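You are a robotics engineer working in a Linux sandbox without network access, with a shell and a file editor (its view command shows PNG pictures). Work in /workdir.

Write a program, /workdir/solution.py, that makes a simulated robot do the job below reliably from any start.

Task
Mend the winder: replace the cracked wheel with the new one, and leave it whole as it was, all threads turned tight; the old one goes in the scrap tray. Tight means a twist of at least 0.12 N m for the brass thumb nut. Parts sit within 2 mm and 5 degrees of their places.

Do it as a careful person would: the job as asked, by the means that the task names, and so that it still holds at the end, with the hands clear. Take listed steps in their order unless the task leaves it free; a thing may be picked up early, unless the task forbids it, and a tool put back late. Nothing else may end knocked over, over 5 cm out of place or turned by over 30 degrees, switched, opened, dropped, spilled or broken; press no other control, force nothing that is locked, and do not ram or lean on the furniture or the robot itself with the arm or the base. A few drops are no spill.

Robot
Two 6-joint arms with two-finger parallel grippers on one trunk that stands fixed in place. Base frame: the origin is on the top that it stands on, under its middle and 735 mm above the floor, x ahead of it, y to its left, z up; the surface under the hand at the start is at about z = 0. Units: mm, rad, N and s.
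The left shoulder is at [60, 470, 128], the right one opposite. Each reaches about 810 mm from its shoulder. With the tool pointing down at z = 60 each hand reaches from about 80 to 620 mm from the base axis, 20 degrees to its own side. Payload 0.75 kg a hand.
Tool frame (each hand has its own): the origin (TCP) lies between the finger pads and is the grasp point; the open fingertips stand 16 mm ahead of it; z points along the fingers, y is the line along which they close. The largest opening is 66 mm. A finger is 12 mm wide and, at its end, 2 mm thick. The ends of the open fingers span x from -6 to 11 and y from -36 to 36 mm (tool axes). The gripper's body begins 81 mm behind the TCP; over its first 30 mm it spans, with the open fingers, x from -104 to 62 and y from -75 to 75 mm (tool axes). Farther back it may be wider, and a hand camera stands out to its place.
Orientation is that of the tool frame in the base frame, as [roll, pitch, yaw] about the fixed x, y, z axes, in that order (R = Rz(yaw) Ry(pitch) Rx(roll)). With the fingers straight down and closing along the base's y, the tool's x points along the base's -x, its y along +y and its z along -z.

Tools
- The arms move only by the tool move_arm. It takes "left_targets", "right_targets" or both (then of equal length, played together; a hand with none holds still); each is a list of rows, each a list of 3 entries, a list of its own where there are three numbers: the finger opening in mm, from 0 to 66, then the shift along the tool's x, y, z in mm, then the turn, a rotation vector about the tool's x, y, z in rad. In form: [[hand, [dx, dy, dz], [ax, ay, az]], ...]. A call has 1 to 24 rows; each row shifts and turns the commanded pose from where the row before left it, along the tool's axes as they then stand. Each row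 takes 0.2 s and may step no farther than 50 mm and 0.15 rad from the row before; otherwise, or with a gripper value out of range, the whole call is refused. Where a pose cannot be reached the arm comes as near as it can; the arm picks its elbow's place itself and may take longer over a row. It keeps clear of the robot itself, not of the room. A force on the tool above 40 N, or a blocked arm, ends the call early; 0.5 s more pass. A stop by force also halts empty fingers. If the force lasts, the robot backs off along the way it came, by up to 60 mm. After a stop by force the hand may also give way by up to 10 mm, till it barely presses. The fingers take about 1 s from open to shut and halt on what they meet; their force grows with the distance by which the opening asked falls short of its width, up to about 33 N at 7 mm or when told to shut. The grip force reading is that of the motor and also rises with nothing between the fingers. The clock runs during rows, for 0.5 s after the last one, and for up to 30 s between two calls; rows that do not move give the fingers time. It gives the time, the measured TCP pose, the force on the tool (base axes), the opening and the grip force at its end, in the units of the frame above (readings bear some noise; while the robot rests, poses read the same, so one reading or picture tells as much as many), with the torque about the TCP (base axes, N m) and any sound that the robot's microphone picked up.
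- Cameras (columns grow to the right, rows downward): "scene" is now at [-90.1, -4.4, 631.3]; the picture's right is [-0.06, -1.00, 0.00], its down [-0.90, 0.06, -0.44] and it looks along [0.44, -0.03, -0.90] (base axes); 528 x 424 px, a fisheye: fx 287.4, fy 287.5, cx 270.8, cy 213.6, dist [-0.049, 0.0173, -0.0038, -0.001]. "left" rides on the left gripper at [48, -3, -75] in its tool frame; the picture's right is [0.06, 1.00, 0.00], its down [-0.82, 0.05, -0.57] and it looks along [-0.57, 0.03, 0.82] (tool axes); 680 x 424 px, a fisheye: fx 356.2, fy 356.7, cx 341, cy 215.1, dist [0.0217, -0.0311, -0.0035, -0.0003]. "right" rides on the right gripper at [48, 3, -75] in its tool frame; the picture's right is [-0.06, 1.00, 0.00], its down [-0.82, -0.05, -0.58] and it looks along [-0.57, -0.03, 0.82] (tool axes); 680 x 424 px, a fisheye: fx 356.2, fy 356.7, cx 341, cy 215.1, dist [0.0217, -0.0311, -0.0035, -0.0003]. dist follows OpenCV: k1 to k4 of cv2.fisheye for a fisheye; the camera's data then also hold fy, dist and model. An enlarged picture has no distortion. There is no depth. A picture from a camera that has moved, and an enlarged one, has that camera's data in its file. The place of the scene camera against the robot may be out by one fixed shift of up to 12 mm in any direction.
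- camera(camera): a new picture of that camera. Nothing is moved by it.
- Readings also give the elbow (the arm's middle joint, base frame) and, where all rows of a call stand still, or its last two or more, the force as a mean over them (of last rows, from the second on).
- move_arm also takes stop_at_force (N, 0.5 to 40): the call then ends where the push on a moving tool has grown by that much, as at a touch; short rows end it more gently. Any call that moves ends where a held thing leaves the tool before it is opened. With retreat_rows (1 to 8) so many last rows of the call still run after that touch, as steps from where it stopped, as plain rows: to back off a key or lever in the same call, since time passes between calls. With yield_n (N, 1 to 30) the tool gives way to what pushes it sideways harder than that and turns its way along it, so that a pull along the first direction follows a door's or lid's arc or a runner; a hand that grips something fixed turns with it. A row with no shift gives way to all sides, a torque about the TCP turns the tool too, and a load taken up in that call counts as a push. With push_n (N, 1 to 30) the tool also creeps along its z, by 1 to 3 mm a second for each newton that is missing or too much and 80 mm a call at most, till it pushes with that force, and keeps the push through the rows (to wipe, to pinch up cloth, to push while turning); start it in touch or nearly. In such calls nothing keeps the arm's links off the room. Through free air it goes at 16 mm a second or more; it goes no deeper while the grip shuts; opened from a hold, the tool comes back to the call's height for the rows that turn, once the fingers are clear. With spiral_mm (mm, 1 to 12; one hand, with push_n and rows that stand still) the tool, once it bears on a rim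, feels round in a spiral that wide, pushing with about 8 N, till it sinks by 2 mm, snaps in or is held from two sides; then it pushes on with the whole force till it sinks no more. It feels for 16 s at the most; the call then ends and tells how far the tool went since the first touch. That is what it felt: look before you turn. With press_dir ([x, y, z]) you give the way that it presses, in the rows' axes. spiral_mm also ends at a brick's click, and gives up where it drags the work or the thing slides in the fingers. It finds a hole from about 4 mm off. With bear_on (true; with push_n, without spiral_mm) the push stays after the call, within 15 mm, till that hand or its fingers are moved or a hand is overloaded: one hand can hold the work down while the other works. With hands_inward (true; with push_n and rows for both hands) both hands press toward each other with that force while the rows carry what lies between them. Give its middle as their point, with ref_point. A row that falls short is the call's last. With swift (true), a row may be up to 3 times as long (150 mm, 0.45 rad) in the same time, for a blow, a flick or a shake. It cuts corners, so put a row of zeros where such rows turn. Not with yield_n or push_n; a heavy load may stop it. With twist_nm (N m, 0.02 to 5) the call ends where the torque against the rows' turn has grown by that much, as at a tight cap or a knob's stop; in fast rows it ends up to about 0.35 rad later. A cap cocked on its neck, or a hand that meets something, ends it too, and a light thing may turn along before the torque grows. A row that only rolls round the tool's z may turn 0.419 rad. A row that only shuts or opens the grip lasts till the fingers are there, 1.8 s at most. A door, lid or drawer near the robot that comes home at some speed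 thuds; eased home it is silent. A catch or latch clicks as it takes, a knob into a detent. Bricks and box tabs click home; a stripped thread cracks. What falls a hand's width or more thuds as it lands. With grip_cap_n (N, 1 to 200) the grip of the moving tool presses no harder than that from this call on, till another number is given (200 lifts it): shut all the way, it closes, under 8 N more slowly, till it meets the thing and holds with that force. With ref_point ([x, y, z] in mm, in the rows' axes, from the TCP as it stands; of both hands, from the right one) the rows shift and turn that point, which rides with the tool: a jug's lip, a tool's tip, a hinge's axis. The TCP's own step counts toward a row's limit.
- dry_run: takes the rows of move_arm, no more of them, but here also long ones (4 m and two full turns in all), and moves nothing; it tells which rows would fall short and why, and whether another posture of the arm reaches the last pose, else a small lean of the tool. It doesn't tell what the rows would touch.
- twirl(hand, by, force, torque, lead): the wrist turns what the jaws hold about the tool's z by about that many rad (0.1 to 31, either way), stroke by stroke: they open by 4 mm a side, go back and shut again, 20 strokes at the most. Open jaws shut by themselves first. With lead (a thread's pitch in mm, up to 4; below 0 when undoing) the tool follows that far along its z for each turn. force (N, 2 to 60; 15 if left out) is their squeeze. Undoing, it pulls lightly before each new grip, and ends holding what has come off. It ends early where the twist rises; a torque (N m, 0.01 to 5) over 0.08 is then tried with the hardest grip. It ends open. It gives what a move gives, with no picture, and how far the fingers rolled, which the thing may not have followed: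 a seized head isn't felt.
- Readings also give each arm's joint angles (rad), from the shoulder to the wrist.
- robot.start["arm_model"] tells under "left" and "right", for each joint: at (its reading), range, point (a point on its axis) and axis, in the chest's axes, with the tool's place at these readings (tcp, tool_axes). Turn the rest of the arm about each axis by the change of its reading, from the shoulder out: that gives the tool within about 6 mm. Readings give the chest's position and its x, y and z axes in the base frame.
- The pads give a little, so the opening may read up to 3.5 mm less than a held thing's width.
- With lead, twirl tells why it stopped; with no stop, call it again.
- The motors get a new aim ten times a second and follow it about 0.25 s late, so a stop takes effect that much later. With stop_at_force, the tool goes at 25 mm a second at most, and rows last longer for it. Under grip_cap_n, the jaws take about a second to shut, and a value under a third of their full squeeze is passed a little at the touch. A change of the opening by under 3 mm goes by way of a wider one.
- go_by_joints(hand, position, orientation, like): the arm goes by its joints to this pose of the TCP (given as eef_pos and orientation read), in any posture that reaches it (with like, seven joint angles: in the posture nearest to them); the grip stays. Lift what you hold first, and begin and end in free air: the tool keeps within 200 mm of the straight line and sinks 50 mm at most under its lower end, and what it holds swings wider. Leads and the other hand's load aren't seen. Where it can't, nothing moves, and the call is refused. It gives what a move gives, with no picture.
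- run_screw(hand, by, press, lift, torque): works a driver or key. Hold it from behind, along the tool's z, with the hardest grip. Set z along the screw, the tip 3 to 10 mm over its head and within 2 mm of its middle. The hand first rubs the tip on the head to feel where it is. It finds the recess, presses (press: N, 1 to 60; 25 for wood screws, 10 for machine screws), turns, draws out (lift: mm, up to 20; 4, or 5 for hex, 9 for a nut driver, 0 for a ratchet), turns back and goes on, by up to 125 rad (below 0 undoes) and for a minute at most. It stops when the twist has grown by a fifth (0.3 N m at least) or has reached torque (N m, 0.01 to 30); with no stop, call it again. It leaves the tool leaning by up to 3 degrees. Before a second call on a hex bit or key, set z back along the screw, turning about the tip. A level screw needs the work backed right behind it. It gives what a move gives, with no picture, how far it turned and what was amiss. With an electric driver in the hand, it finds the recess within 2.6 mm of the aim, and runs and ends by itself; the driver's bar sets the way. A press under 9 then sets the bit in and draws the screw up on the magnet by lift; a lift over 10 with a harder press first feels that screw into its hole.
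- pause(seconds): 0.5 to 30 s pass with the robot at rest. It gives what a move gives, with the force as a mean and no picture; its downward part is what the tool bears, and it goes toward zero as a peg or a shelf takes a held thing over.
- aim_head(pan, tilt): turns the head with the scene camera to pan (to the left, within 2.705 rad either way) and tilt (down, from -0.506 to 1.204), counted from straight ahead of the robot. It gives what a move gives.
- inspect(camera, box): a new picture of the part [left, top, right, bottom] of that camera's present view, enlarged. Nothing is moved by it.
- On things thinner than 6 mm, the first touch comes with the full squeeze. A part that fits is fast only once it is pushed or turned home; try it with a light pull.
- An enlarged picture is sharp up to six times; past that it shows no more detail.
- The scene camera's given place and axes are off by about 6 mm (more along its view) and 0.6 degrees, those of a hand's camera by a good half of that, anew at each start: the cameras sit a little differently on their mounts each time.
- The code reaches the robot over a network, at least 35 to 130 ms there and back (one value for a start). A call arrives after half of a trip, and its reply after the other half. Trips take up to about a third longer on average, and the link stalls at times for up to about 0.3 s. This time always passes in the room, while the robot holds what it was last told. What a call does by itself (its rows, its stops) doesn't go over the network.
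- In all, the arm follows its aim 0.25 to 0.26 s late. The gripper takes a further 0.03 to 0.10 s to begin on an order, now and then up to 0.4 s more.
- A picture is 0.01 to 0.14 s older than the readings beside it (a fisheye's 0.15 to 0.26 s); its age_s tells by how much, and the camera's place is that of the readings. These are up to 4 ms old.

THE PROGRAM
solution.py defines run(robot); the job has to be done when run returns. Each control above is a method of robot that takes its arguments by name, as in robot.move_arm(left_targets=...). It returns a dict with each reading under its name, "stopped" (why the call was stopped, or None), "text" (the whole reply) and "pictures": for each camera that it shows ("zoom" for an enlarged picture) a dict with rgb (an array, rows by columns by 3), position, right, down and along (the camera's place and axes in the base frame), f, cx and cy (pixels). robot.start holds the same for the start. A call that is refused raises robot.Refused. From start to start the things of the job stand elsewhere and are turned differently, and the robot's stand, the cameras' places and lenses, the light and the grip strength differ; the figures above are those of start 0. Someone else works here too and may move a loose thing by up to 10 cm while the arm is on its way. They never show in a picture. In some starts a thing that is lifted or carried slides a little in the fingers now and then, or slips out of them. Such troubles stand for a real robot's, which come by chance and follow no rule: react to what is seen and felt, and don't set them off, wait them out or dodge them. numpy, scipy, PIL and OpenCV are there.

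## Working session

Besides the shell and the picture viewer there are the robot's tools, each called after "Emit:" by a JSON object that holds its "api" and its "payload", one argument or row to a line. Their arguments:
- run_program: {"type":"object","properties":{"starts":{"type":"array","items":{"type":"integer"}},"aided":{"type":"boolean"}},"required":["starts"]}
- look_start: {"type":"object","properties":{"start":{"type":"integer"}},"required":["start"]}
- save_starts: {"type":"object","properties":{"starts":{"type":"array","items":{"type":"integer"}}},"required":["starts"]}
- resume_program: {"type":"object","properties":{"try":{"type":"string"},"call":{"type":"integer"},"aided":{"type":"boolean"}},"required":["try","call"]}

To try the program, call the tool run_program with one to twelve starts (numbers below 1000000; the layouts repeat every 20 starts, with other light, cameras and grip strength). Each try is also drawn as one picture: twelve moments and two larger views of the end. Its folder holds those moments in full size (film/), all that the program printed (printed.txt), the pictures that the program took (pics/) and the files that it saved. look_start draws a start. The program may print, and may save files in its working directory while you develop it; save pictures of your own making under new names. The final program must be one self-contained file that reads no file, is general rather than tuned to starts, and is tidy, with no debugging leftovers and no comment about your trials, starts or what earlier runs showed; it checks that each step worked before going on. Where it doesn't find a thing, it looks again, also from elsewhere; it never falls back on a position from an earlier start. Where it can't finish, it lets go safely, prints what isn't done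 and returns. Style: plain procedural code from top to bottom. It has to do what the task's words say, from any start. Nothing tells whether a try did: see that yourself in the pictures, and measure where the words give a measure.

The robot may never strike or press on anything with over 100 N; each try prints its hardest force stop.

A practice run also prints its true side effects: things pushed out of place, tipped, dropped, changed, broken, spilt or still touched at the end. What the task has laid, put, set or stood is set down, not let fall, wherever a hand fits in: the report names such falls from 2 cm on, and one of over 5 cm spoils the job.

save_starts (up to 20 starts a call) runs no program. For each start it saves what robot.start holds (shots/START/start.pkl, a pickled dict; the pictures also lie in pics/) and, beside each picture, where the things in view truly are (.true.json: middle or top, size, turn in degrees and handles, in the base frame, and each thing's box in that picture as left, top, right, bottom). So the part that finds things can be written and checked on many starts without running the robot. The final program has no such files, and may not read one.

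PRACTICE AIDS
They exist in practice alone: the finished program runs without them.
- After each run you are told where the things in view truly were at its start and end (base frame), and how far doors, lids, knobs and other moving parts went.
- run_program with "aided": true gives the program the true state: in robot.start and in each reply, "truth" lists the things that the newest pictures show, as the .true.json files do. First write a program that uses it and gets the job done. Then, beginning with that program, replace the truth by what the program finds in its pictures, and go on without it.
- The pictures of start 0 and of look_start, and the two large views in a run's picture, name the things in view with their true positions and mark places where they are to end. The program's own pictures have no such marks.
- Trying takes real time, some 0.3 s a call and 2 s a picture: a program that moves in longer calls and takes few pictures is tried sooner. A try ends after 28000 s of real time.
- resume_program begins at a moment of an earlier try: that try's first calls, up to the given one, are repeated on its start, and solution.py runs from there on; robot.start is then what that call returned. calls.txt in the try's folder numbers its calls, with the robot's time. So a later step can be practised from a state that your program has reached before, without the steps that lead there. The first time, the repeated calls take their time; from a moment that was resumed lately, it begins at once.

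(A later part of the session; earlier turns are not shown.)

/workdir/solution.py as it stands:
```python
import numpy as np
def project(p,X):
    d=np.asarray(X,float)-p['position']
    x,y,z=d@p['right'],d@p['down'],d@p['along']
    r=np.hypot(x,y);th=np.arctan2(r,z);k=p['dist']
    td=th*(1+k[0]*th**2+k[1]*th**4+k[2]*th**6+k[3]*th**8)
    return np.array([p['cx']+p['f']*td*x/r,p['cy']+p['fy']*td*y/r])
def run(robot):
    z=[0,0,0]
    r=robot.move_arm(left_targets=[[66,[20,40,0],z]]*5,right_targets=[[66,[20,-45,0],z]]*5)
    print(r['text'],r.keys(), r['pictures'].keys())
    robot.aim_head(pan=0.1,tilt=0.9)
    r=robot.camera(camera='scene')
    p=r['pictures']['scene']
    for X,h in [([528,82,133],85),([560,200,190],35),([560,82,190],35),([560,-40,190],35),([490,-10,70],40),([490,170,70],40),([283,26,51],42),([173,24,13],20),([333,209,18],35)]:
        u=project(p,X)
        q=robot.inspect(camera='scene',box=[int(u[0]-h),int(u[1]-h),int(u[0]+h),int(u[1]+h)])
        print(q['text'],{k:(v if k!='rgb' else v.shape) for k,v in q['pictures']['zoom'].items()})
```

```bash
cd /workdir; head -c 2500 runs/004_start0/printed.txt; ls runs/004_start0/pics; mkdir -p dev; cat > dev/mont.py <<'E'
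import sys,glob,numpy as np
from PIL import Image,ImageDraw
def mont(files,out,cols=3,w=528):
    ims=[]
    for f in files:
        im=Image.open(f).convert('RGB') if isinstance(f,str) else Image.fromarray(f)
        im=im.resize((w,int(im.height*w/im.width)),Image.LANCZOS)
        if isinstance(f,str): ImageDraw.Draw(im).text((3,3),'/'.join(f.split('/')[-3:]).replace('pics/',''),fill=(255,255,0))
        ims.append(im)
    h=max(i.height for i in ims)
    rows=(len(ims)+cols-1)//cols
    M=Image.new('RGB',(cols*w,rows*h))
    for i,im in enumerate(ims): M.paste(im,((i%cols)*w,(i//cols)*h))
    M.save(out)
if __name__=='__main__':
    mont(sys.argv[4:],sys.argv[1],int(sys.argv[2]),int(sys.argv[3]))
E
python dev/mont.py pics/a.png 3 528 runs/004_start0/pics/*zoom.png
```

```text
time_s: 1.6
left_eef_pos: [246.9, 435.8, 242.8]
left_orientation: [3.137, -0.007, 3.14]
left_contact_force: [2.3, -0.1, 1.4]
left_wrist_torque: [0.0, -0.1, 0.05]
left_gripper_width: 65.9
left_grip_force: 0.0
left_joint angles: [0.185, -0.553, 0.0, 2.03, -0.003, 1.674, 0.183]
left_elbow: [-45.1, 489.9, 415.1]
right_eef_pos: [246.0, -299.1, 242.9]
right_orientation: [-3.136, -0.01, -3.133]
right_contact_force: [1.8, 2.5, 2.0]
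right_wrist_torque: [0.04, -0.11, -0.09]
right_gripper_width: 65.9
right_grip_force: 0.0
right_joint angles: [0.742, -0.344, 0.0, 1.874, 0.003, 1.621, 0.731]
right_elbow: [26.9, -500.1, 430.9]
left joints allow a turn about the tool's z of: [3.142, -2.793]
right joints allow a turn about the tool's z of: [2.269, -3.665]
chest position: [0.1, -0.2, 128.1]
chest axes: [[1.0, 0.0, 0.0], [0.0, 1.0, 0.0], [0.0, 0.0, 1.0]]
head pan, tilt: [-0.063, 1.114] dict_keys(['stopped', 'text', 'time_s', 'left_eef_pos', 'left_orientation', 'left_contact_force', 'left_wrist_torque', 'left_gripper_width', 'left_grip_force', 'left_joint angles', 'left_elbow', 'right_eef_pos', 'right_orientation', 'right_contact_force', 'right_wrist_torque', 'right_gripper_width', 'right_grip_force', 'right_joint angles', 'right_elbow', "left joints allow a turn about the tool's z of", "right joints allow a turn about the tool's z of", 'chest position', 'chest axes', 'head pan, tilt', 'truth', 'pictures']) dict_keys([])
2.70 times; it has an f, cx and cy of its own {'position': array([-73.9,   8.5, 648. ]), 'right': array([ 0.0981, -0.9952,  0.    ]), 'down': array([-0.7803, -0.0769, -0.6206]), 'along': array([ 0.6176,  0.0609, -0.7841]), 'f': 776.8, 'cx': 283.4, 'cy': 444.7, 'age_s': 0.223, 'rgb': (528, 528, 3)}
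6.45 times; it has an f, cx and cy of its own {'position': array([-73.9,   8.5, 648. ]), 'right': array([ 0.0981, -0.9952,  0.    ]), 'down': array([-0.7803, -0.0769, -0.6206]), 'along': array([ 0.6176,  0.0609, -0.7841]), 'f': 1853.6, 'cx': 593.9, 'cy': 831.1, 'age_s': 0.206, 'rgb': (528, 528, 3)}
6.76 times; it has an f, cx and cy of its own {'position': array([-73.9,   8.5, 648. ]), 'right': array([ 0.0981, -0.9952,  0.    ]), 'down': array([-0.7803, -0.0769, -0.6206]), 'along': array([ 0.6176,  0.0609, -0.7841]), 'f': 1942.6, 'cx': 298.7, 'cy': 839.3, 'age_s': 0.213, 'rgb': (528, 528, 3)}
6.59 times; it has an f, cx and cy of its own {'position': array([-73.9,   8.5, 648. ]), 'right': array([ 0.0981, -0.9952,  0.    ]), 'down': array([-0.7803, -0.0769, -0.6206]000_left.json
000_left.png
000_right.json
000_right.png
000_scene.json
000_scene.png
003_scene.json
003_scene.png
004_zoom.json
004_zoom.png
005_zoom.json
005_zoom.png
006_zoom.json
006_zoom.png
007_zoom.json
007_zoom.png
008_zoom.json
008_zoom.png
009_zoom.json
009_zoom.png
010_zoom.json
010_zoom.png
011_zoom.json
011_zoom.png
012_zoom.json
012_zoom.png
```

View /workdir/pics/a.png

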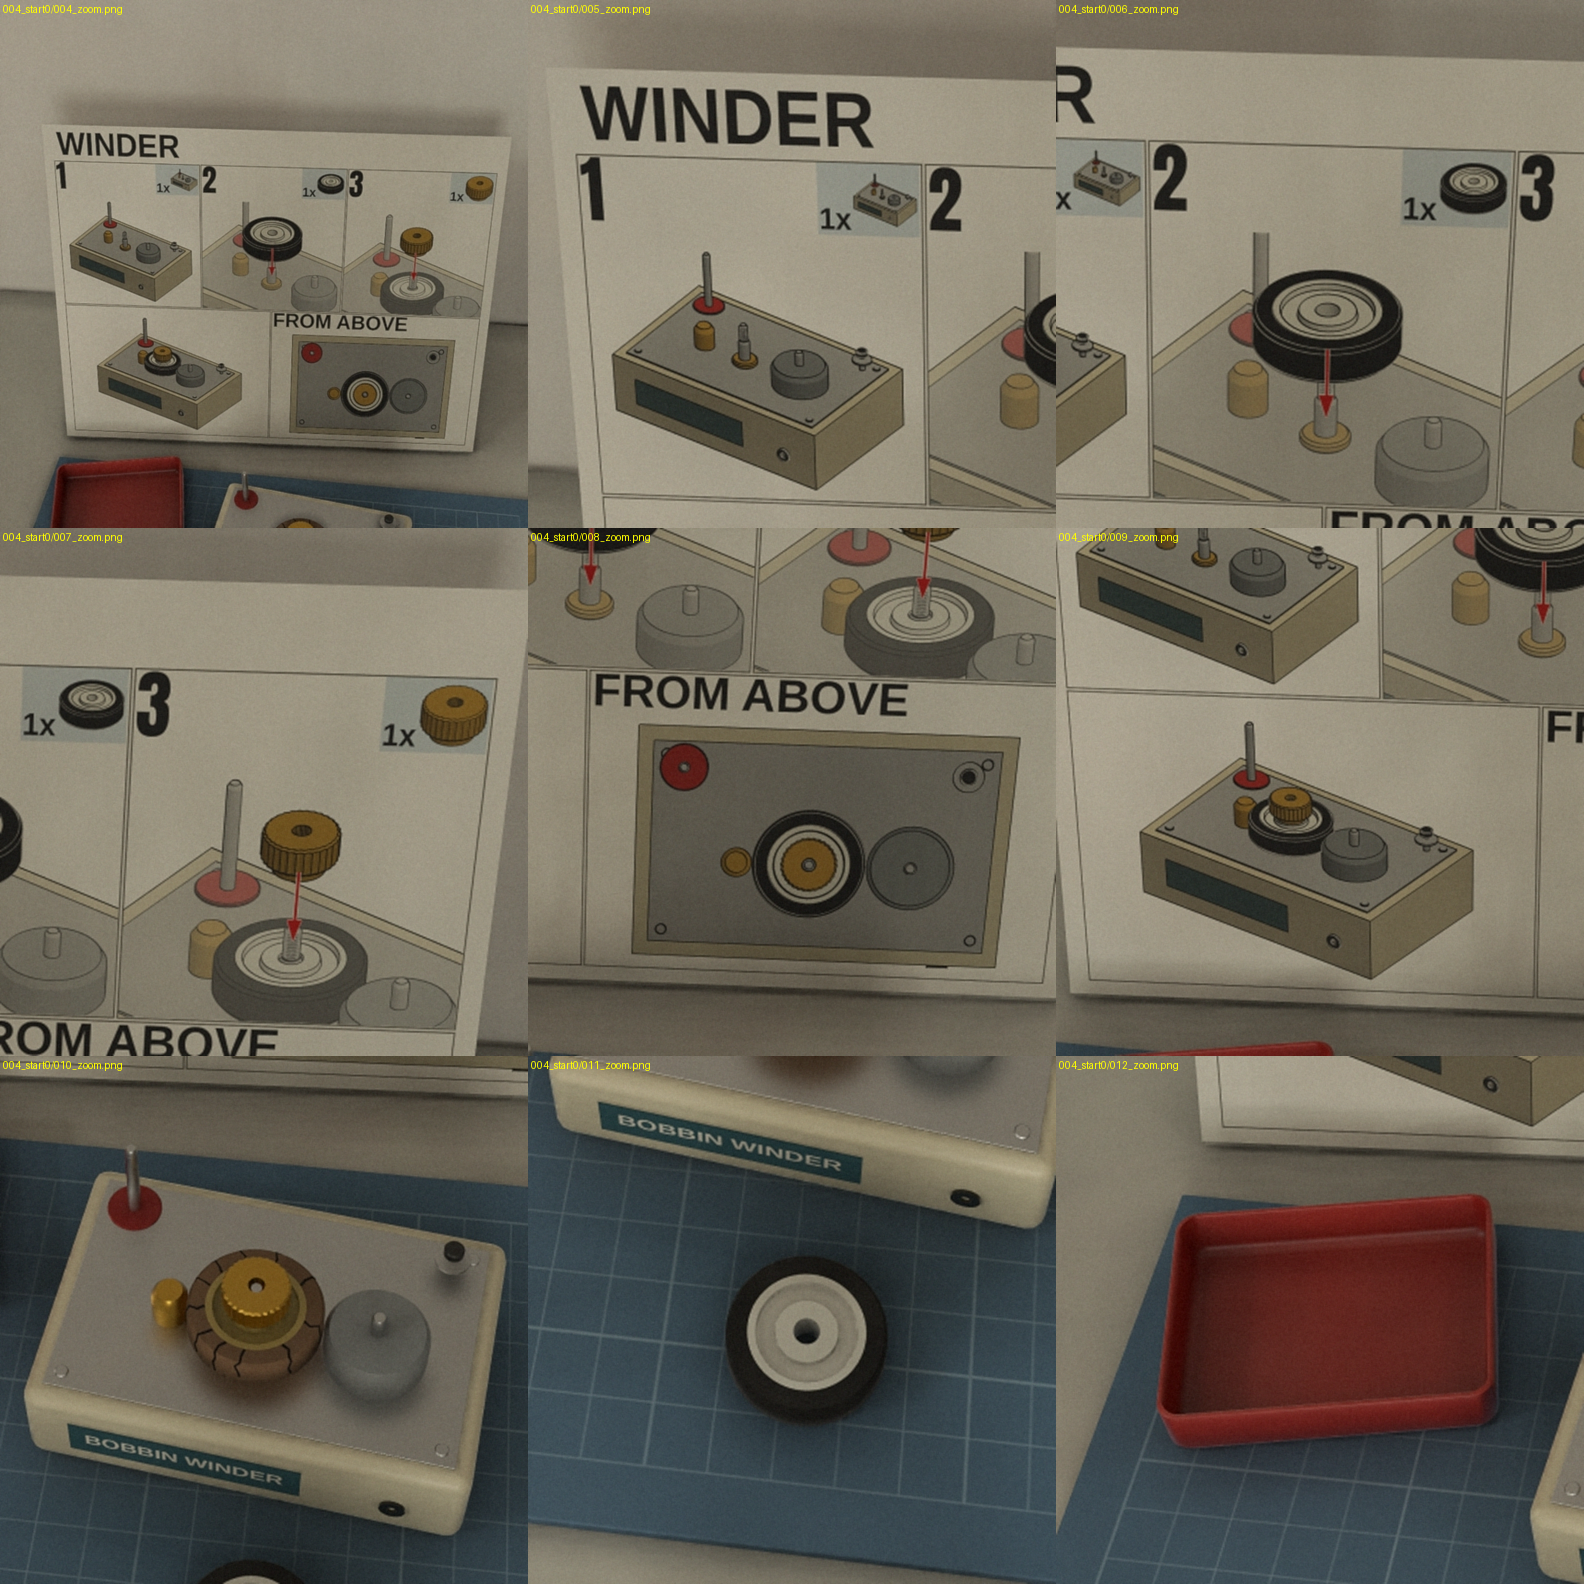

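```bash
cd /workdir; python - <<'E'
import json,pickle,numpy as np
L=np.array([60,470]);R=np.array([60,-470])
for i in range(20):
    t={x['name']:x for x in json.load(open(f'shots/{i}/pics/000_scene.true.json'))['things']}
    s=pickle.load(open(f'/workdir/shots/{i}/start.pkl','rb'))
    f=lambda n:'%d/%d'%(np.linalg.norm(t[n]['centre'][:2]-L),np.linalg.norm(t[n]['centre'][:2]-R))
    p=s['pictures']
    print(i,'nut',f('brass thumb nut'),'new',f('new wheel'),'tray',f('scrap tray'),s['arm_model']['left']['point'][1],s['chest position'],p['left']['f'],p['left']['cx'],p['left']['rgb'].shape,p['scene']['f'],s['left_eef_pos'],s['right_eef_pos'])
E
cat > dev/lib0.py <<'E'
import numpy as np, cv2, pickle, time
from scipy.spatial.transform import Rotation as Rot
np.set_printoptions(precision=2,suppress=True,linewidth=200)
S={}
def project(p,X):
    d=np.asarray(X,float)-p['position']
    x,y,z=d@p['right'],d@p['down'],d@p['along']
    r=np.hypot(x,y);th=np.arctan2(r,z);k=p['dist']
    td=th*(1+k[0]*th**2+k[1]*th**4+k[2]*th**6+k[3]*th**8)
    return np.array([p['cx']+p['f']*td*x/r,p['cy']+p['fy']*td*y/r])
def truth(r):
    t=r['truth']
    if isinstance(t,dict): t=t['things']
    return {x['name']:x for x in t}
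def pose(h):
    r=S['r']
    return np.array(r[h+'_eef_pos']),Rot.from_euler('xyz',r[h+'_orientation']).as_matrix()
def down(yaw):
    return Rot.from_euler('xyz',[np.pi,0,yaw]).as_matrix()
def show(h,tag=''):
    r=S['r']
    print(tag,r['time_s'],r[h+'_eef_pos'],r[h+'_orientation'],'F',r[h+'_contact_force'],'T',r[h+'_wrist_torque'],'w',r[h+'_gripper_width'],r[h+'_grip_force'],r['stopped'] or '', {k:v for k,v in r.items() if not (k.startswith('left') or k.startswith('right') or k.startswith('chest') or k.startswith('head') or k in('stopped','text','time_s','truth','pictures'))} or '')
def rows(h,rs,**kw):
    S['r']=S['robot'].move_arm(**{h+'_targets':[[float(g),[float(v) for v in d],[float(v) for v in a]] for g,d,a in rs]},**kw)
    S['g'+h]=rs[-1][0]
    return S['r']
def step(h,dp,dr=(0,0,0),g=None,v=40,w=0.14,rest=0,**kw):
    """shift dp and turn dr, base axes"""
    p,R=pose(h)
    g=S.get('g'+h,66) if g is None else g
    d=R.T@np.asarray(dp,float);a=R.T@np.asarray(dr,float)
    n=int(max(1,np.ceil(np.linalg.norm(d)/v),np.ceil(np.linalg.norm(a)/w)))
    rs=[[g,Rot.from_rotvec(a*i/n).inv().apply(d/n),a/n] for i in range(n)]+[[g,[0,0,0],[0,0,0]]]*rest
    for i in range(0,len(rs),24):
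        r=rows(h,rs[i:i+24],**kw)
        if r['stopped']: break
    return r
def goto(h,P,RR,g=None,**kw):
    p,R=pose(h)
    return step(h,np.asarray(P)-p,Rot.from_matrix(RR@R.T).as_rotvec(),g,**kw)
LOG=[]
def snap(cam,box=None,tag=''):
    rb=S['robot']
    q=rb.camera(camera=cam) if box is None else rb.inspect(camera=cam,box=[int(b) for b in box])
    p=list(q['pictures'].values())[0]
    LOG.append(dict(cam=cam,pic=p,read={k:v for k,v in S['r'].items() if k not in('pictures','text')},tag=tag,truth=q.get('truth')))
    S['q']=q
    return p
def save():
    pickle.dump(LOG,open('log.pkl','wb'))
def begin(robot):
    S['robot']=robot;S['r']=robot.start
E
cat > dev/e1.py <<'E'
def run(robot):
    begin(robot)
    T=truth(robot.start)
    nut=np.array(T['brass thumb nut']['centre']);yaw=np.radians(T['bench winder']['yaw'])
    print(robot.dry_run(left_targets=[[66,[0,0,0],[0,0,0]]])['text'])
    print(robot.dry_run(left_targets=[[66,[0,-600,0],[0,0,0]]]))
    goto('right',[250,-280,240],down(np.pi))
    h='left'
    R=down(yaw+np.pi)
    for z in (220,170,130,110):
        for i in range(3):
            goto(h,[nut[0],nut[1],z],R);show(h,z)
        snap(h,tag=z)
    for ax in range(3):
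        for s in (1,-1):
            for i in range(8):
                d=np.zeros(3);d[ax]=s
                step(h,d);show(h,(ax,s))
    robot.pause(seconds=2);
    goto(h,[nut[0],nut[1],130],down(yaw+1.5*np.pi));snap(h)
    goto(h,[nut[0],nut[1],130],down(yaw));snap(h)
    snap('scene')
    save()
E
cat dev/lib0.py dev/e1.py > solution.py
```

```text
0 nut 487/546 new 460/506 tray 377/731 [60.0, 470.0, 0.0] [0.1, -0.2, 128.1] 356.2 341.0 (424, 680, 3) 287.4 [343.8, 238.0, 237.7] [343.6, -73.1, 235.1]
1 nut 506/521 new 271/683 tray 672/333 [60.0, 470.0, 0.0] [-0.1, -0.0, 128.2] 356.2 341.0 (424, 680, 3) 287.4 [311.5, 168.0, 289.3] [330.3, -120.7, 235.9]
2 nut 497/491 new 320/662 tray 690/327 [60.0, 470.0, 0.0] [-0.1, -0.0, 128.0] 356.2 341.0 (424, 680, 3) 287.4 [332.8, 117.9, 235.9] [326.7, -131.2, 235.7]
3 nut 473/495 new 300/670 tray 659/333 [60.0, 470.0, 0.0] [0.0, 0.2, 128.0] 356.2 341.0 (424, 680, 3) 287.4 [320.6, 149.9, 278.3] [334.2, -108.9, 235.9]
4 nut 510/539 new 394/748 tray 695/376 [60.0, 470.0, 0.0] [-0.1, 0.0, 128.0] 356.2 341.0 (424, 680, 3) 287.4 [313.1, 163.3, 236.5] [336.1, -103.4, 235.5]
5 nut 526/504 new 383/704 tray 693/371 [60.0, 470.0, 0.0] [0.1, 0.1, 128.0] 356.2 341.0 (424, 680, 3) 287.4 [276.9, 83.3, 276.1] [304.6, -178.5, 236.8]
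6 nut 526/508 new 386/683 tray 717/329 [60.0, 470.0, 0.0] [-0.0, -0.1, 128.0] 356.2 341.0 (424, 680, 3) 287.4 [319.2, 150.9, 236.5] [311.3, -165.0, 236.9]
7 nut 412/583 new 471/631 tray 607/434 [60.0, 470.0, 0.0] [0.1, -0.0, 128.0] 356.2 341.0 (424, 680, 3) 287.4 [304.1, 180.0, 260.0] [285.7, -24.8, 234.7]
8 nut 468/514 new 565/524 tray 630/384 [60.0, 470.0, 0.0] [-0.0, -0.0, 128.3] 356.2 341.0 (424, 680, 3) 287.4 [332.3, 118.2, 235.7] [313.3, -161.8, 236.8]
9 nut 429/553 new 563/525 tray 630/402 [60.0, 470.0, 0.0] [-0.0, -0.0, 127.9] 356.2 341.0 (424, 680, 3) 287.4 [306.9, 176.2, 269.5] [278.2, -70.6, 259.8]
10 nut 565/490 new 369/654 tray 754/356 [60.0, 470.0, 0.0] [-0.0, 0.1, 127.9] 356.2 341.0 (424, 680, 3) 287.4 [345.3, 73.5, 234.9] [306.9, -176.1, 280.6]
11 nut 445/584 new 370/770 tray 632/443 [60.0, 470.0, 0.0] [0.1, -0.1, 128.0] 356.2 341.0 (424, 680, 3) 287.4 [286.4, 208.4, 275.3] [341.5, -84.0, 235.0]
12 nut 551/454 new 360/643 tray 754/297 [60.0, 470.0, 0.0] [-0.2, -0.1, 127.9] 356.2 341.0 (424, 680, 3) 287.4 [345.7, 69.7, 234.9] [315.7, -274.4, 272.2]
13 nut 466/532 new 380/689 tray 629/377 [60.0, 470.0, 0.0] [-0.1, 0.1, 128.1] 356.2 341.0 (424, 680, 3) 287.4 [309.7, 170.5, 236.7] [345.5, -67.3, 235.3]
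14 nut 547/447 new 368/622 tray 592/534 [60.0, 470.0, 0.0] [-0.0, 0.0, 128.0] 356.2 341.0 (424, 680, 3) 287.4 [328.1, 131.4, 236.3] [261.8, -121.7, 288.6]
15 nut 408/564 new 477/650 tray 608/411 [60.0, 470.0, 0.0] [0.1, 0.1, 128.0] 356.2 341.0 (424, 680, 3) 287.4 [277.5, 220.5, 316.1] [286.5, -23.7, 234.6]
16 nut 500/616 new 384/629 tray 661/403 [60.0, 470.0, 0.0] [0.0, -0.1, 128.2] 356.2 341.0 (424, 680, 3) 287.4 [317.3, 156.9, 267.9] [345.6, -65.9, 235.2]
17 nut 486/512 new 320/710 tray 678/348 [60.0, 470.0, 0.0] [0.0, 0.2, 128.0] 356.2 341.0 (424, 680, 3) 287.4 [322.2, 145.9, 236.8] [276.7, -78.8, 261.9]
18 nut 534/448 new 309/658 tray 706/333 [60.0, 470.0, 0.0] [-0.3, -0.1, 128.1] 356.2 341.0 (424, 680, 3) 287.4 [346.5, 66.7, 235.4] [391.1, -293.0, 236.8]
19 nut 504/493 new 290/697 tray 702/308 [60.0, 470.0, 0.0] [-0.1, -0.0, 128.1] 356.2 341.0 (424, 680, 3) 287.4 [324.0, 140.6, 236.1] [309.3, -171.4, 277.5]
```

Emit:
{"api": "run_program", "payload": {
  "starts": [0],
  "aided": true
}}

```text
start 0: the program ran to its end; ended at 59 s after 73 calls; force stops 0; side effects: none; picture: runs/005_start0/film.png
truly, at the start (base frame, mm): bench winder middle [283.0, 26.0, 51.0], turned -97.0 degrees; new wheel middle [173.0, 24.0, 13.0], turned 79.0 degrees; brass thumb nut middle [275.0, 32.0, 81.0], turned -97.0 degrees; cracked wheel middle [275.0, 32.0, 66.0], turned -97.0 degrees; scrap top [333.0, 209.0, 10.0], turned -169.0 degrees; scrap tray middle [333.0, 209.0, 18.0], turned -169.0 degrees; winder leaflet middle [528.0, 82.0, 133.0], turned -87.0 degrees; winder project board middle [251.0, 50.0, 3.0], turned -91.0 degrees
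truly, at the end (base frame, mm): bench winder middle [283.0, 26.0, 51.0], turned -97.0 degrees; new wheel middle [173.0, 24.0, 13.0], turned 79.0 degrees; brass thumb nut middle [275.0, 32.0, 81.0], turned -97.0 degrees; cracked wheel middle [275.0, 32.0, 66.0], turned -97.0 degrees; scrap top [333.0, 209.0, 10.0], turned -169.0 degrees; winder project board middle [251.0, 50.0, 3.0], turned -91.0 degrees; scrap tray middle [333.0, 209.0, 18.0], turned -169.0 degrees; winder leaflet middle [528.0, 82.0, 133.0], turned -87.0 degrees
.9 0.0  
(1, -1) 34.4 [274.4, 39.0, 98.9] [-3.128, -0.024, 1.447] F [-1.0, 1.6, -2.5] T [-0.02, -0.08, 0.01] w 65.9 0.1  
(1, -1) 35.1 [275.3, 38.0, 100.7] [-3.129, -0.021, 1.447] F [-0.9, 3.4, -1.9] T [-0.04, -0.07, -0.03] w 65.9 0.1  
(1, -1) 35.9 [275.7, 36.9, 103.2] [-3.131, -0.017, 1.447] F [-1.9, 4.3, -2.1] T [-0.09, -0.03, -0.02] w 65.9 0.0  
(1, -1) 36.6 [276.2, 35.9, 104.8] [-3.133, -0.014, 1.447] F [-2.7, 4.7, -0.6] T [-0.07, -0.09, -0.05] w 65.9 0.1  
(1, -1) 37.4 [276.3, 35.7, 105.3] [-3.135, -0.014, 1.447] F [-2.5, 5.7, -1.2] T [-0.04, -0.04, -0.03] w 65.9 0.1  
(1, -1) 38.1 [276.7, 34.6, 106.2] [-3.136, -0.011, 1.447] F [-3.3, 7.2, -0.8] T [-0.05, -0.11, -0.03] w 65.9 0.1  
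(2, 1) 38.9 [277.0, 34.2, 107.3] [-3.136, -0.011, 1.447] F [-2.7, 6.9, -1.0] T [-0.03, -0.05, -0.06] w 65.9 0.0  
(2, 1) 39.6 [276.9, 34.3, 107.8] [-3.135, -0.012, 1.447] F [-3.8, 6.1, -0.7] T [-0.04, -0.03, -0.05] w 65.9 0.1  
(2, 1) 40.4 [276.8, 34.3, 107.8] [-3.135, -0.012, 1.447] F [-3.2, 5.7, -1.2] T [-0.07, -0.04, -0.08] w 65.9 0.0  
(2, 1) 41.1 [276.6, 34.3, 108.7] [-3.135, -0.012, 1.447] F [-3.9, 6.5, -0.7] T [-0.11, -0.05, -0.05] w 65.9 0.1  
(2, 1) 41.9 [277.4, 33.2, 110.5] [-3.136, -0.01, 1.447] F [-2.2, 5.7, -2.0] T [-0.02, 0.0, -0.07] w 65.9 0.1  
(2, 1) 42.6 [277.0, 33.3, 110.5] [-3.135, -0.012, 1.447] F [-1.7, 5.9, -0.8] T [-0.05, -0.02, 0.01] w 65.9 0.0  
(2, 1) 43.4 [276.8, 33.6, 110.7] [-3.135, -0.014, 1.447] F [-2.6, 5.0, -1.6] T [-0.04, -0.01, -0.01] w 65.9 0.0  
(2, 1) 44.1 [276.6, 33.9, 110.8] [-3.133, -0.016, 1.447] F [-2.2, 3.2, -1.4] T [-0.05, -0.05, -0.02] w 65.9 0.1  
(2, -1) 44.9 [276.7, 33.6, 111.1] [-3.133, -0.014, 1.447] F [-2.2, 5.1, -1.3] T [-0.07, -0.03, -0.01] w 65.9 0.0  
(2, -1) 45.6 [276.7, 33.5, 111.2] [-3.133, -0.014, 1.447] F [-0.6, 2.6, -0.3] T [0.02, 0.0, -0.02] w 65.9 0.1  
(2, -1) 46.4 [276.7, 32.8, 111.2] [-3.136, -0.011, 1.447] F [-0.1, -0.8, -0.1] T [0.05, 0.0, -0.04] w 65.9 0.0  
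(2, -1) 47.1 [276.7, 32.6, 111.2] [-3.136, -0.011, 1.447] F [-0.8, 2.3, 0.1] T [0.07, 0.05, -0.04] w 65.9 0.1  
(2, -1) 47.8 [277.3, 31.5, 111.1] [-3.138, -0.007, 1.447] F [1.6, -0.6, 1.1] T [0.12, 0.02, -0.02] w 65.9 0.1  
(2, -1) 48.6 [277.3, 31.4, 110.9] [-3.14, -0.005, 1.447] F [0.3, 0.8, 1.5] T [0.1, 0.05, -0.03] w 65.9 0.0  
(2, -1) 49.4 [277.5, 31.0, 110.8] [-3.14, -0.003, 1.447] F [1.3, -0.6, 1.7] T [0.07, 0.05, -0.01] w 65.9 0.1  
(2, -1) 50.1 [277.3, 31.4, 109.7] [-3.14, -0.003, 1.447] F [1.0, -1.1, 2.9] T [0.08, 0.04, -0.01] w 65.9 0.0
```

```bash
cd /workdir; ls runs/005_start0; head -44 runs/005_start0/printed.txt | cut -c1-700 | sed 's/ T \[.*//'; python dev/mont.py pics/a.png 2 680 $(ls runs/005_start0/pics/*left.png | tail -n +2)
```

```text
calls.txt
film
film.png
log.pkl
pics
printed.txt
solution.py
every row is in reach
{'stopped': None, 'text': 'left hand would fall short: row 1 (row 1: the arm is stretched; short by 403.0 mm and 0.0 rad; no clear posture reaches the last pose from here)', 'left hand would fall short': 'row 1 (row 1: the arm is stretched; short by 403.0 mm and 0.0 rad; no clear posture reaches the last pose from here)', 'truth': [{'name': 'bench winder', 'centre': [283.0, 26.0, 51.0], 'size': [170.0, 110.0, 90.0], 'yaw': -97.0, 'tilt': 0, 'foot_top_z': [6.0, 96.0]}, {'name': 'new wheel', 'centre': [173.0, 24.0, 13.0], 'size': [52.0, 52.0, 14.0], 'yaw': 79.0, 'tilt': 0, 'foot_top_z': [6.0, 20.0]}, {'name': 'brass thumb nut', 'centre': [275.0, 32.0, 81.0], 'size': [26.0, 26.0, 14.0], 'yaw': 
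220 5.0 [275.6, 35.0, 219.8] [3.138, -0.005, 1.461] F [-4.4, 8.0, -3.8]
220 5.8 [276.1, 32.0, 219.9] [3.14, -0.002, 1.447] F [-3.3, 6.9, -3.4]
220 6.6 [275.8, 31.3, 220.1] [3.14, -0.002, 1.445] F [-1.6, 3.8, -1.2]
170 7.6 [275.7, 28.1, 163.0] [-3.133, -0.012, 1.442] F [5.6, -9.0, 1.0]
170 8.4 [273.7, 32.5, 168.5] [-3.14, -0.002, 1.449] F [3.9, -8.3, 2.6]
170 9.1 [273.1, 33.9, 168.5] [-3.136, -0.006, 1.449] F [-1.2, 0.7, -1.4]
130 9.9 [274.9, 29.0, 140.6] [3.13, 0.021, 1.449] F [2.2, -3.7, 2.2]
130 10.7 [274.0, 31.6, 134.1] [3.136, 0.011, 1.447] F [0.7, -1.3, 2.5]
130 11.4 [273.6, 32.7, 128.8] [-3.14, -0.002, 1.445] F [-1.2, 1.4, 1.8]
110 12.2 [276.0, 32.5, 112.1] [3.14, 0.004, 1.447] F [-0.8, -0.6, 2.5]
110 13.1 [276.1, 32.4, 108.1] [-3.141, -0.002, 1.453] F [-1.2, 3.2, 1.5]
110 13.8 [276.0, 33.6, 107.1] [-3.138, -0.009, 1.454] F [-3.1, 7.1, -1.3]
(0, 1) 14.6 [276.0, 33.5, 107.1] [-3.138, -0.009, 1.454] F [-2.2, 7.0, -0.7]
(0, 1) 15.4 [276.0, 33.6, 107.1] [-3.137, -0.009, 1.454] F [-3.3, 5.4, -2.0]
(0, 1) 16.2 [276.1, 33.6, 107.2] [-3.137, -0.011, 1.454] F [-4.1, 6.9, -0.9]
(0, 1) 16.9 [276.1, 33.5, 106.8] [-3.137, -0.011, 1.454] F [-2.3, 6.0, -0.9]
(0, 1) 17.7 [276.1, 33.3, 106.0] [-3.137, -0.012, 1.454] F [-3.8, 6.2, -1.2]
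(0, 1) 18.4 [278.8, 32.6, 107.3] [-3.138, -0.009, 1.456] F [-3.4, 6.3, -0.8]
(0, 1) 19.2 [279.2, 32.6, 107.3] [-3.138, -0.009, 1.454] F [-3.3, 5.4, 0.3]
(0, 1) 19.9 [279.6, 32.9, 107.3] [-3.138, -0.009, 1.456] F [-3.0, 4.4, -0.6]
(0, -1) 20.7 [279.7, 32.8, 107.3] [-3.138, -0.009, 1.456] F [-2.8, 2.5, 0.3]
(0, -1) 21.5 [279.8, 32.7, 107.3] [-3.138, -0.009, 1.452] F [-1.7, 3.1, 0.3]
(0, -1) 22.3 [279.8, 32.9, 106.8] [-3.136, -0.011, 1.447] F [-3.1, 4.7, -0.6]
(0, -1) 23.0 [279.8, 32.8, 106.8] [-3.136, -0.011, 1.447] F [-1.6, 1.7, 0.9]
(0, -1) 23.8 [279.8, 32.8, 106.8] [-3.136, -0.011, 1.447] F [-1.5, 1.8, -0.4]
(0, -1) 24.5 [279.8, 32.8, 106.8] [-3.136, -0.011, 1.447] F [0.8, 0.9, -0.1]
(0, -1) 25.3 [279.7, 32.9, 106.5] [-3.136, -0.011, 1.447] F [0.9, -2.0, 1.4]
(0, -1) 26.0 [278.2, 32.1, 106.6] [-3.136, -0.011, 1.447] F [1.6, -0.5, 0.8]
(1, 1) 26.8 [278.1, 32.4, 105.7] [-3.136, -0.011, 1.447] F [3.0, -2.8, 0.9]
(1, 1) 27.5 [277.3, 33.9, 103.3] [-3.133, -0.016, 1.447] F [3.3, -5.3, 1.0]
(1, 1) 28.4 [276.8, 34.9, 101.1] [-3.131, -0.019, 1.447] F [2.6, -5.9, 0.1]
(1, 1) 29.1 [276.8, 34.9, 101.1] [-3.131, -0.019, 1.447] F [2.8, -5.0, 1.1]
(1, 1) 29.9 [276.4, 35.7, 100.0] [-3.129, -0.021, 1.447] F [3.4, -6.6, 0.9]
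(1, 1) 30.6 [276.0, 36.4, 98.7] [-3.128, -0.023, 1.447] F [3.2, -7.1, -0.5]
(1, 1) 31.4 [274.9, 38.4, 98.1] [-3.128, -0.024, 1.447] F [3.9, -7.6, 0.4]
(1, 1) 32.1 [274.6, 39.0, 97.8] [-3.128, -0.024, 1.447] F [3.6, -8.0, 0.1]
(1, -1) 32.9 [274.6, 39.0, 97.9] [-3.128, -0.024, 1.447] F [1.4, -3.4, -1.4]
(1, -1) 33.6 [274.6, 39.1, 98.0] [-3.128, -0.024, 1.447] F [0.2, -0.2, -1.5]
(1, -1) 34.4 [274.4, 39.0, 98.9] [-3.128, -0.024, 1.447] F [-1.0, 1.6, -2.5]
(1, -1) 35.1 [275.3, 38.0, 100.7] [-3.129, -0.021, 1.447] F [-0.9, 3.4, -1.9]
(1, -1) 35.9 [275.7, 36.9, 103.2] [-3.131, -0.017, 1.447] F [-1.9, 4.3, -2.1]
(1, -1) 36.6 [276.2, 35.9, 104.8] [-3.133, -0.014, 1.447] F [-2.7, 4.7, -0.6]
```

View /workdir/pics/a.png

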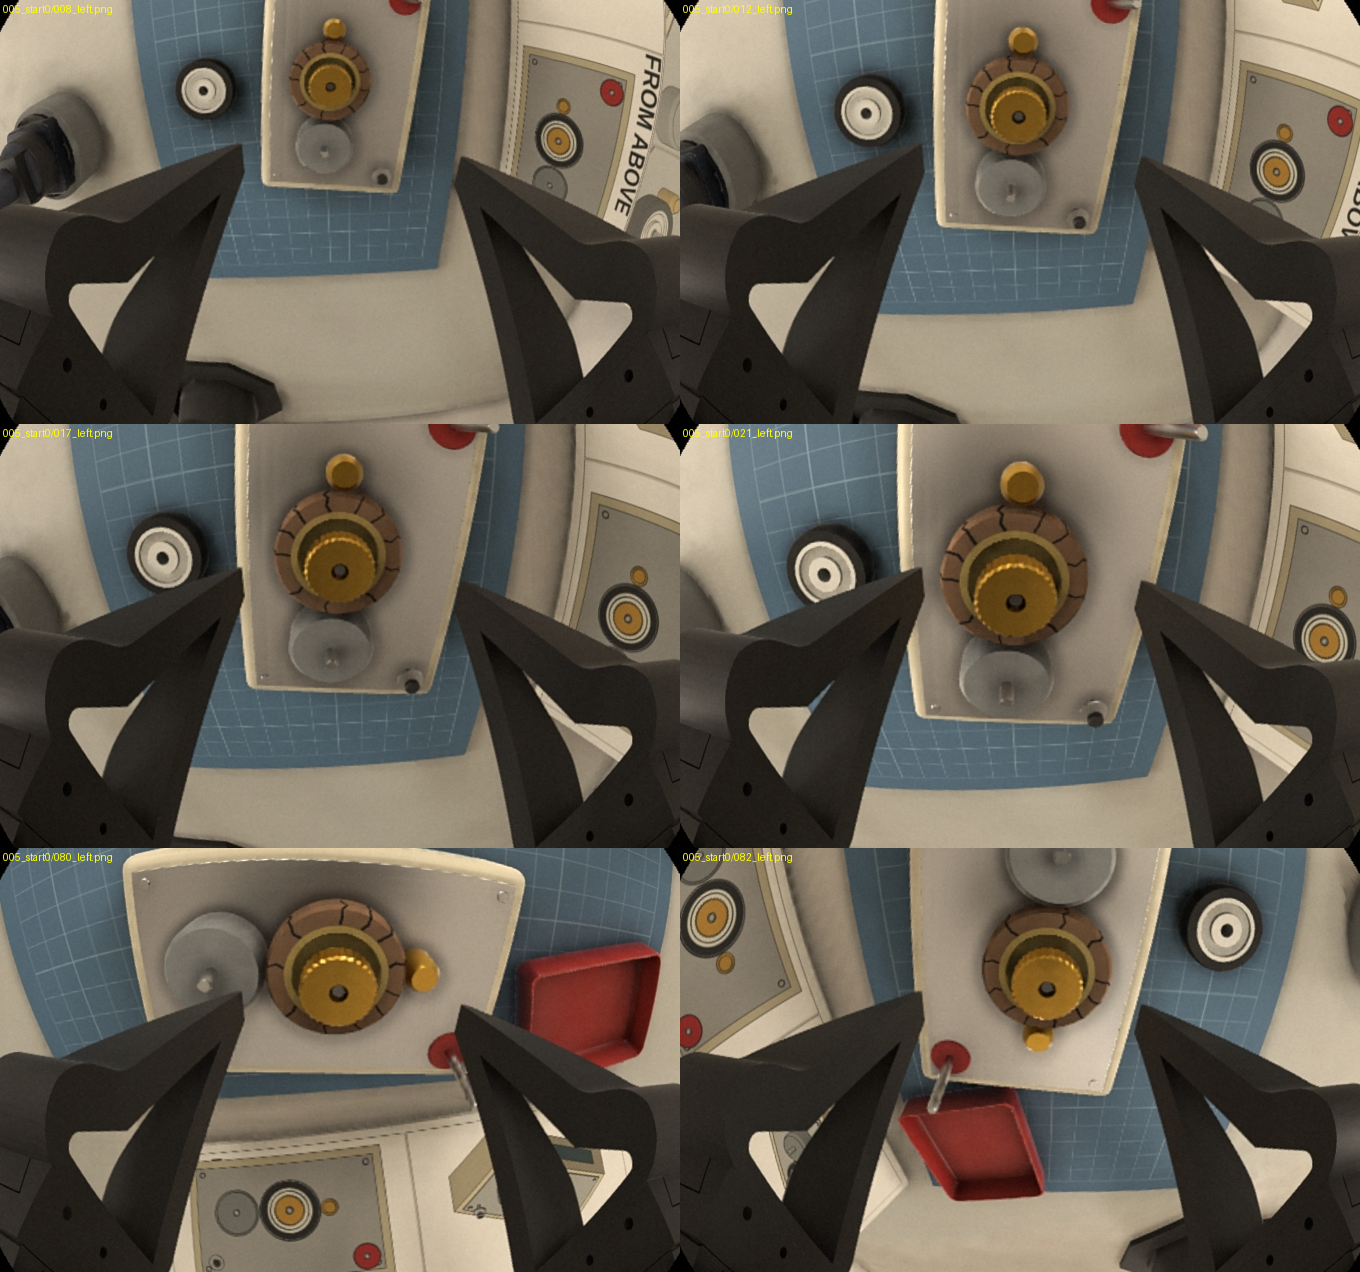

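```bash
cd /workdir; cat >> dev/lib0.py <<'E'
JI=[0,1,3,4,5,6]
def fk(h,q,jac=False):
    m=S['model'][h]
    R=np.eye(3);t=np.array(S['chest'],float);ax=[];pt=[]
    for i,j in enumerate(JI):
        a=np.array(m['axis'][j]);a/=np.linalg.norm(a);p=np.array(m['point'][j])
        ax.append(R@a);pt.append(R@p+t)
        Q=cv2.Rodrigues(a*(q[i]-m['at'][j]))[0]
        t=t+R@(p-Q@p);R=R@Q
    P=R@np.array(m['tcp'])+t;RR=R@Rot.from_matrix(np.array(m['tool_axes']).T).as_matrix()
    if jac:
        return P,RR,np.array([np.r_[np.cross(a,P-p),a] for a,p in zip(ax,pt)]).T
    return P,RR
def ik(h,P,R,q):
    q=np.array(q,float)
    for _ in range(30):
        p,r,J=fk(h,q,True)
        e=np.r_[P-p,Rot.from_matrix(R@r.T).as_rotvec()]
        W=np.array([1,1,1,200,200,200.])
        d=np.linalg.solve((J*W[:,None]).T@(J*W[:,None])+10*np.eye(6),(J*W[:,None]).T@(e*W))
        q+=d*min(1,.4/max(1e-9,np.abs(d).max()))
        if np.abs(d).max()<1e-6:break
    return q
def joints(h): return np.array(S['r'][h+'_joint angles'])[JI]
def cmd_rows(h,poses,g=None):
    g=S.get('g'+h,66) if g is None else g
    p,R=S['c'+h];rs=[]
    for P,RR in poses:
        rs.append([g,R.T@(P-p),Rot.from_matrix(R.T@RR).as_rotvec()]);p,R=P,RR
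    S['c'+h]=(p,R)
    return rs
def line(h,P,RR,v=40,w=.14):
    p,R=S['c'+h];P=np.asarray(P,float);a=Rot.from_matrix(R.T@RR).as_rotvec()
    n=int(max(1,np.ceil(np.linalg.norm(P-p)/v),np.ceil(np.linalg.norm(a)/w)))
    return [(p+(P-p)*i/n,R@Rot.from_rotvec(a*i/n).as_matrix()) for i in range(1,n+1)]
def play(h,poses,g=None,**kw):
    rs=cmd_rows(h,poses,g)
    for i in range(0,len(rs),24):
        r=rows(h,rs[i:i+24],**kw)
        if r['stopped']: break
    return r
def begin(robot):
    S['robot']=robot;S['r']=robot.start
    if 'arm_model' in robot.start:
        S['model']=robot.start['arm_model'];S['chest']=robot.start['chest position']
    for h in('left','right'):
        S['c'+h]=(pose(h)[0],down(np.pi))
E
cat > dev/e2.py <<'E'
def run(robot):
    begin(robot)
    out=[]
    def rec(h,tag):
        q=joints(h);qc=ik(h,*S['c'+h],q)
        out.append(dict(h=h,tag=tag,q=q,qc=qc,qp=ik(h,*pose(h),q),r={k:v for k,v in S['r'].items() if k not in('pictures','text')}))
    rec('left','s');rec('right','s')
    play('right',line('right',[250,-280,240],down(np.pi)))
    h='left'
    play(h,line(h,[270,30,170],down(np.pi/2)));rec(h,'a')
    q0=ik(h,*S['c'+h],joints(h))
    sg=np.array([1,1,-1,1,1,1])
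    for a in list(np.arange(0,.0301,.003))+list(np.arange(.027,-.0301,-.003))+list(np.arange(-.027,.0151,.003)):
        play(h,[fk(h,q0+a*sg)]);rec(h,'ramp')
    rng=np.random.default_rng(0)
    for k in range(12):
        q=q0+rng.normal(0,.015,6)
        play(h,[fk(h,q)]*2);rec(h,'pre')
        A=[.03,.022,.016][k%3]
        rep=1 if k<6 else 2
        n=12 if rep==1 else 8
        play(h,[fk(h,q+sg*A*(1-.8*i/n)*(-1)**i) for i in range(n) for _ in range(rep)]+[fk(h,q)]);rec(h,('dith',A,rep))
    for k in range(40):
        q=q0+rng.normal(0,.012,6)
        play(h,[fk(h,q)]*2);rec(h,'rand')
    S['r']=robot.pause(seconds=5);rec(h,'pause')
    pickle.dump((S['model'],S['chest'],out),open('id.pkl','wb'))
E
cat dev/lib0.py dev/e2.py > solution.py
```

```text
(no output)
```

Emit:
{"api": "run_program", "payload": {
  "starts": [0,1],
  "aided": true
}}

```text
start 0: the program ran to its end; ended at 138 s after 113 calls; force stops 0; side effects: none; picture: runs/006_start0/film.png
truly, at the start (base frame, mm): bench winder middle [283.0, 26.0, 51.0], turned -97.0 degrees; new wheel middle [173.0, 24.0, 13.0], turned 79.0 degrees; brass thumb nut middle [275.0, 32.0, 81.0], turned -97.0 degrees; cracked wheel middle [275.0, 32.0, 66.0], turned -97.0 degrees; scrap top [333.0, 209.0, 10.0], turned -169.0 degrees; scrap tray middle [333.0, 209.0, 18.0], turned -169.0 degrees; winder leaflet middle [528.0, 82.0, 133.0], turned -87.0 degrees; winder project board middle [251.0, 50.0, 3.0], turned -91.0 degrees
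truly, at the end (base frame, mm): bench winder middle [283.0, 26.0, 51.0], turned -97.0 degrees; new wheel middle [173.0, 24.0, 13.0], turned 79.0 degrees; brass thumb nut middle [275.0, 32.0, 81.0], turned -97.0 degrees; cracked wheel middle [275.0, 32.0, 66.0], turned -97.0 degrees; scrap top [333.0, 209.0, 10.0], turned -169.0 degrees; winder project board middle [251.0, 50.0, 3.0], turned -91.0 degrees; scrap tray middle [333.0, 209.0, 18.0], turned -169.0 degrees; winder leaflet middle [528.0, 82.0, 133.0], turned -87.0 degrees

start 1: the program ran to its end; ended at 143 s after 113 calls; force stops 0; side effects: none; picture: runs/006_start1/film.png
truly, at the start (base frame, mm): bench winder middle [276.0, 4.0, 51.0], turned -83.0 degrees; new wheel middle [136.0, 209.0, 13.0], turned -126.0 degrees; brass thumb nut middle [268.0, 8.0, 81.0], turned -83.0 degrees; cracked wheel middle [268.0, 8.0, 66.0], turned -83.0 degrees; scrap top [227.0, -181.0, 10.0], turned -91.0 degrees; winder leaflet middle [486.0, -12.0, 133.0], turned -89.0 degrees; scrap tray middle [227.0, -181.0, 18.0], turned -91.0 degrees; winder project board middle [224.0, -6.0, 3.0], turned -91.0 degrees
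truly, at the end (base frame, mm): bench winder middle [276.0, 4.0, 51.0], turned -83.0 degrees; new wheel middle [136.0, 209.0, 13.0], turned -126.0 degrees; brass thumb nut middle [268.0, 8.0, 81.0], turned -83.0 degrees; cracked wheel middle [268.0, 8.0, 66.0], turned -83.0 degrees; scrap top [227.0, -181.0, 10.0], turned -91.0 degrees; winder project board middle [224.0, -6.0, 3.0], turned -91.0 degrees; winder leaflet middle [486.0, -12.0, 133.0], turned -89.0 degrees; scrap tray middle [227.0, -181.0, 18.0], turned -91.0 degrees
```

```bash
cd /workdir; python -c "import matplotlib; print(matplotlib.__version__)"; ls runs
```

```text
002_start1
003_start0
004_start0
005_start0
006_start0
006_start1Traceback (most recent call last):
  File "<string>", line 1, in <module>
    import matplotlib; print(matplotlib.__version__)
    ^^^^^^^^^^^^^^^^^
ModuleNotFoundError: No module named 'matplotlib'
```

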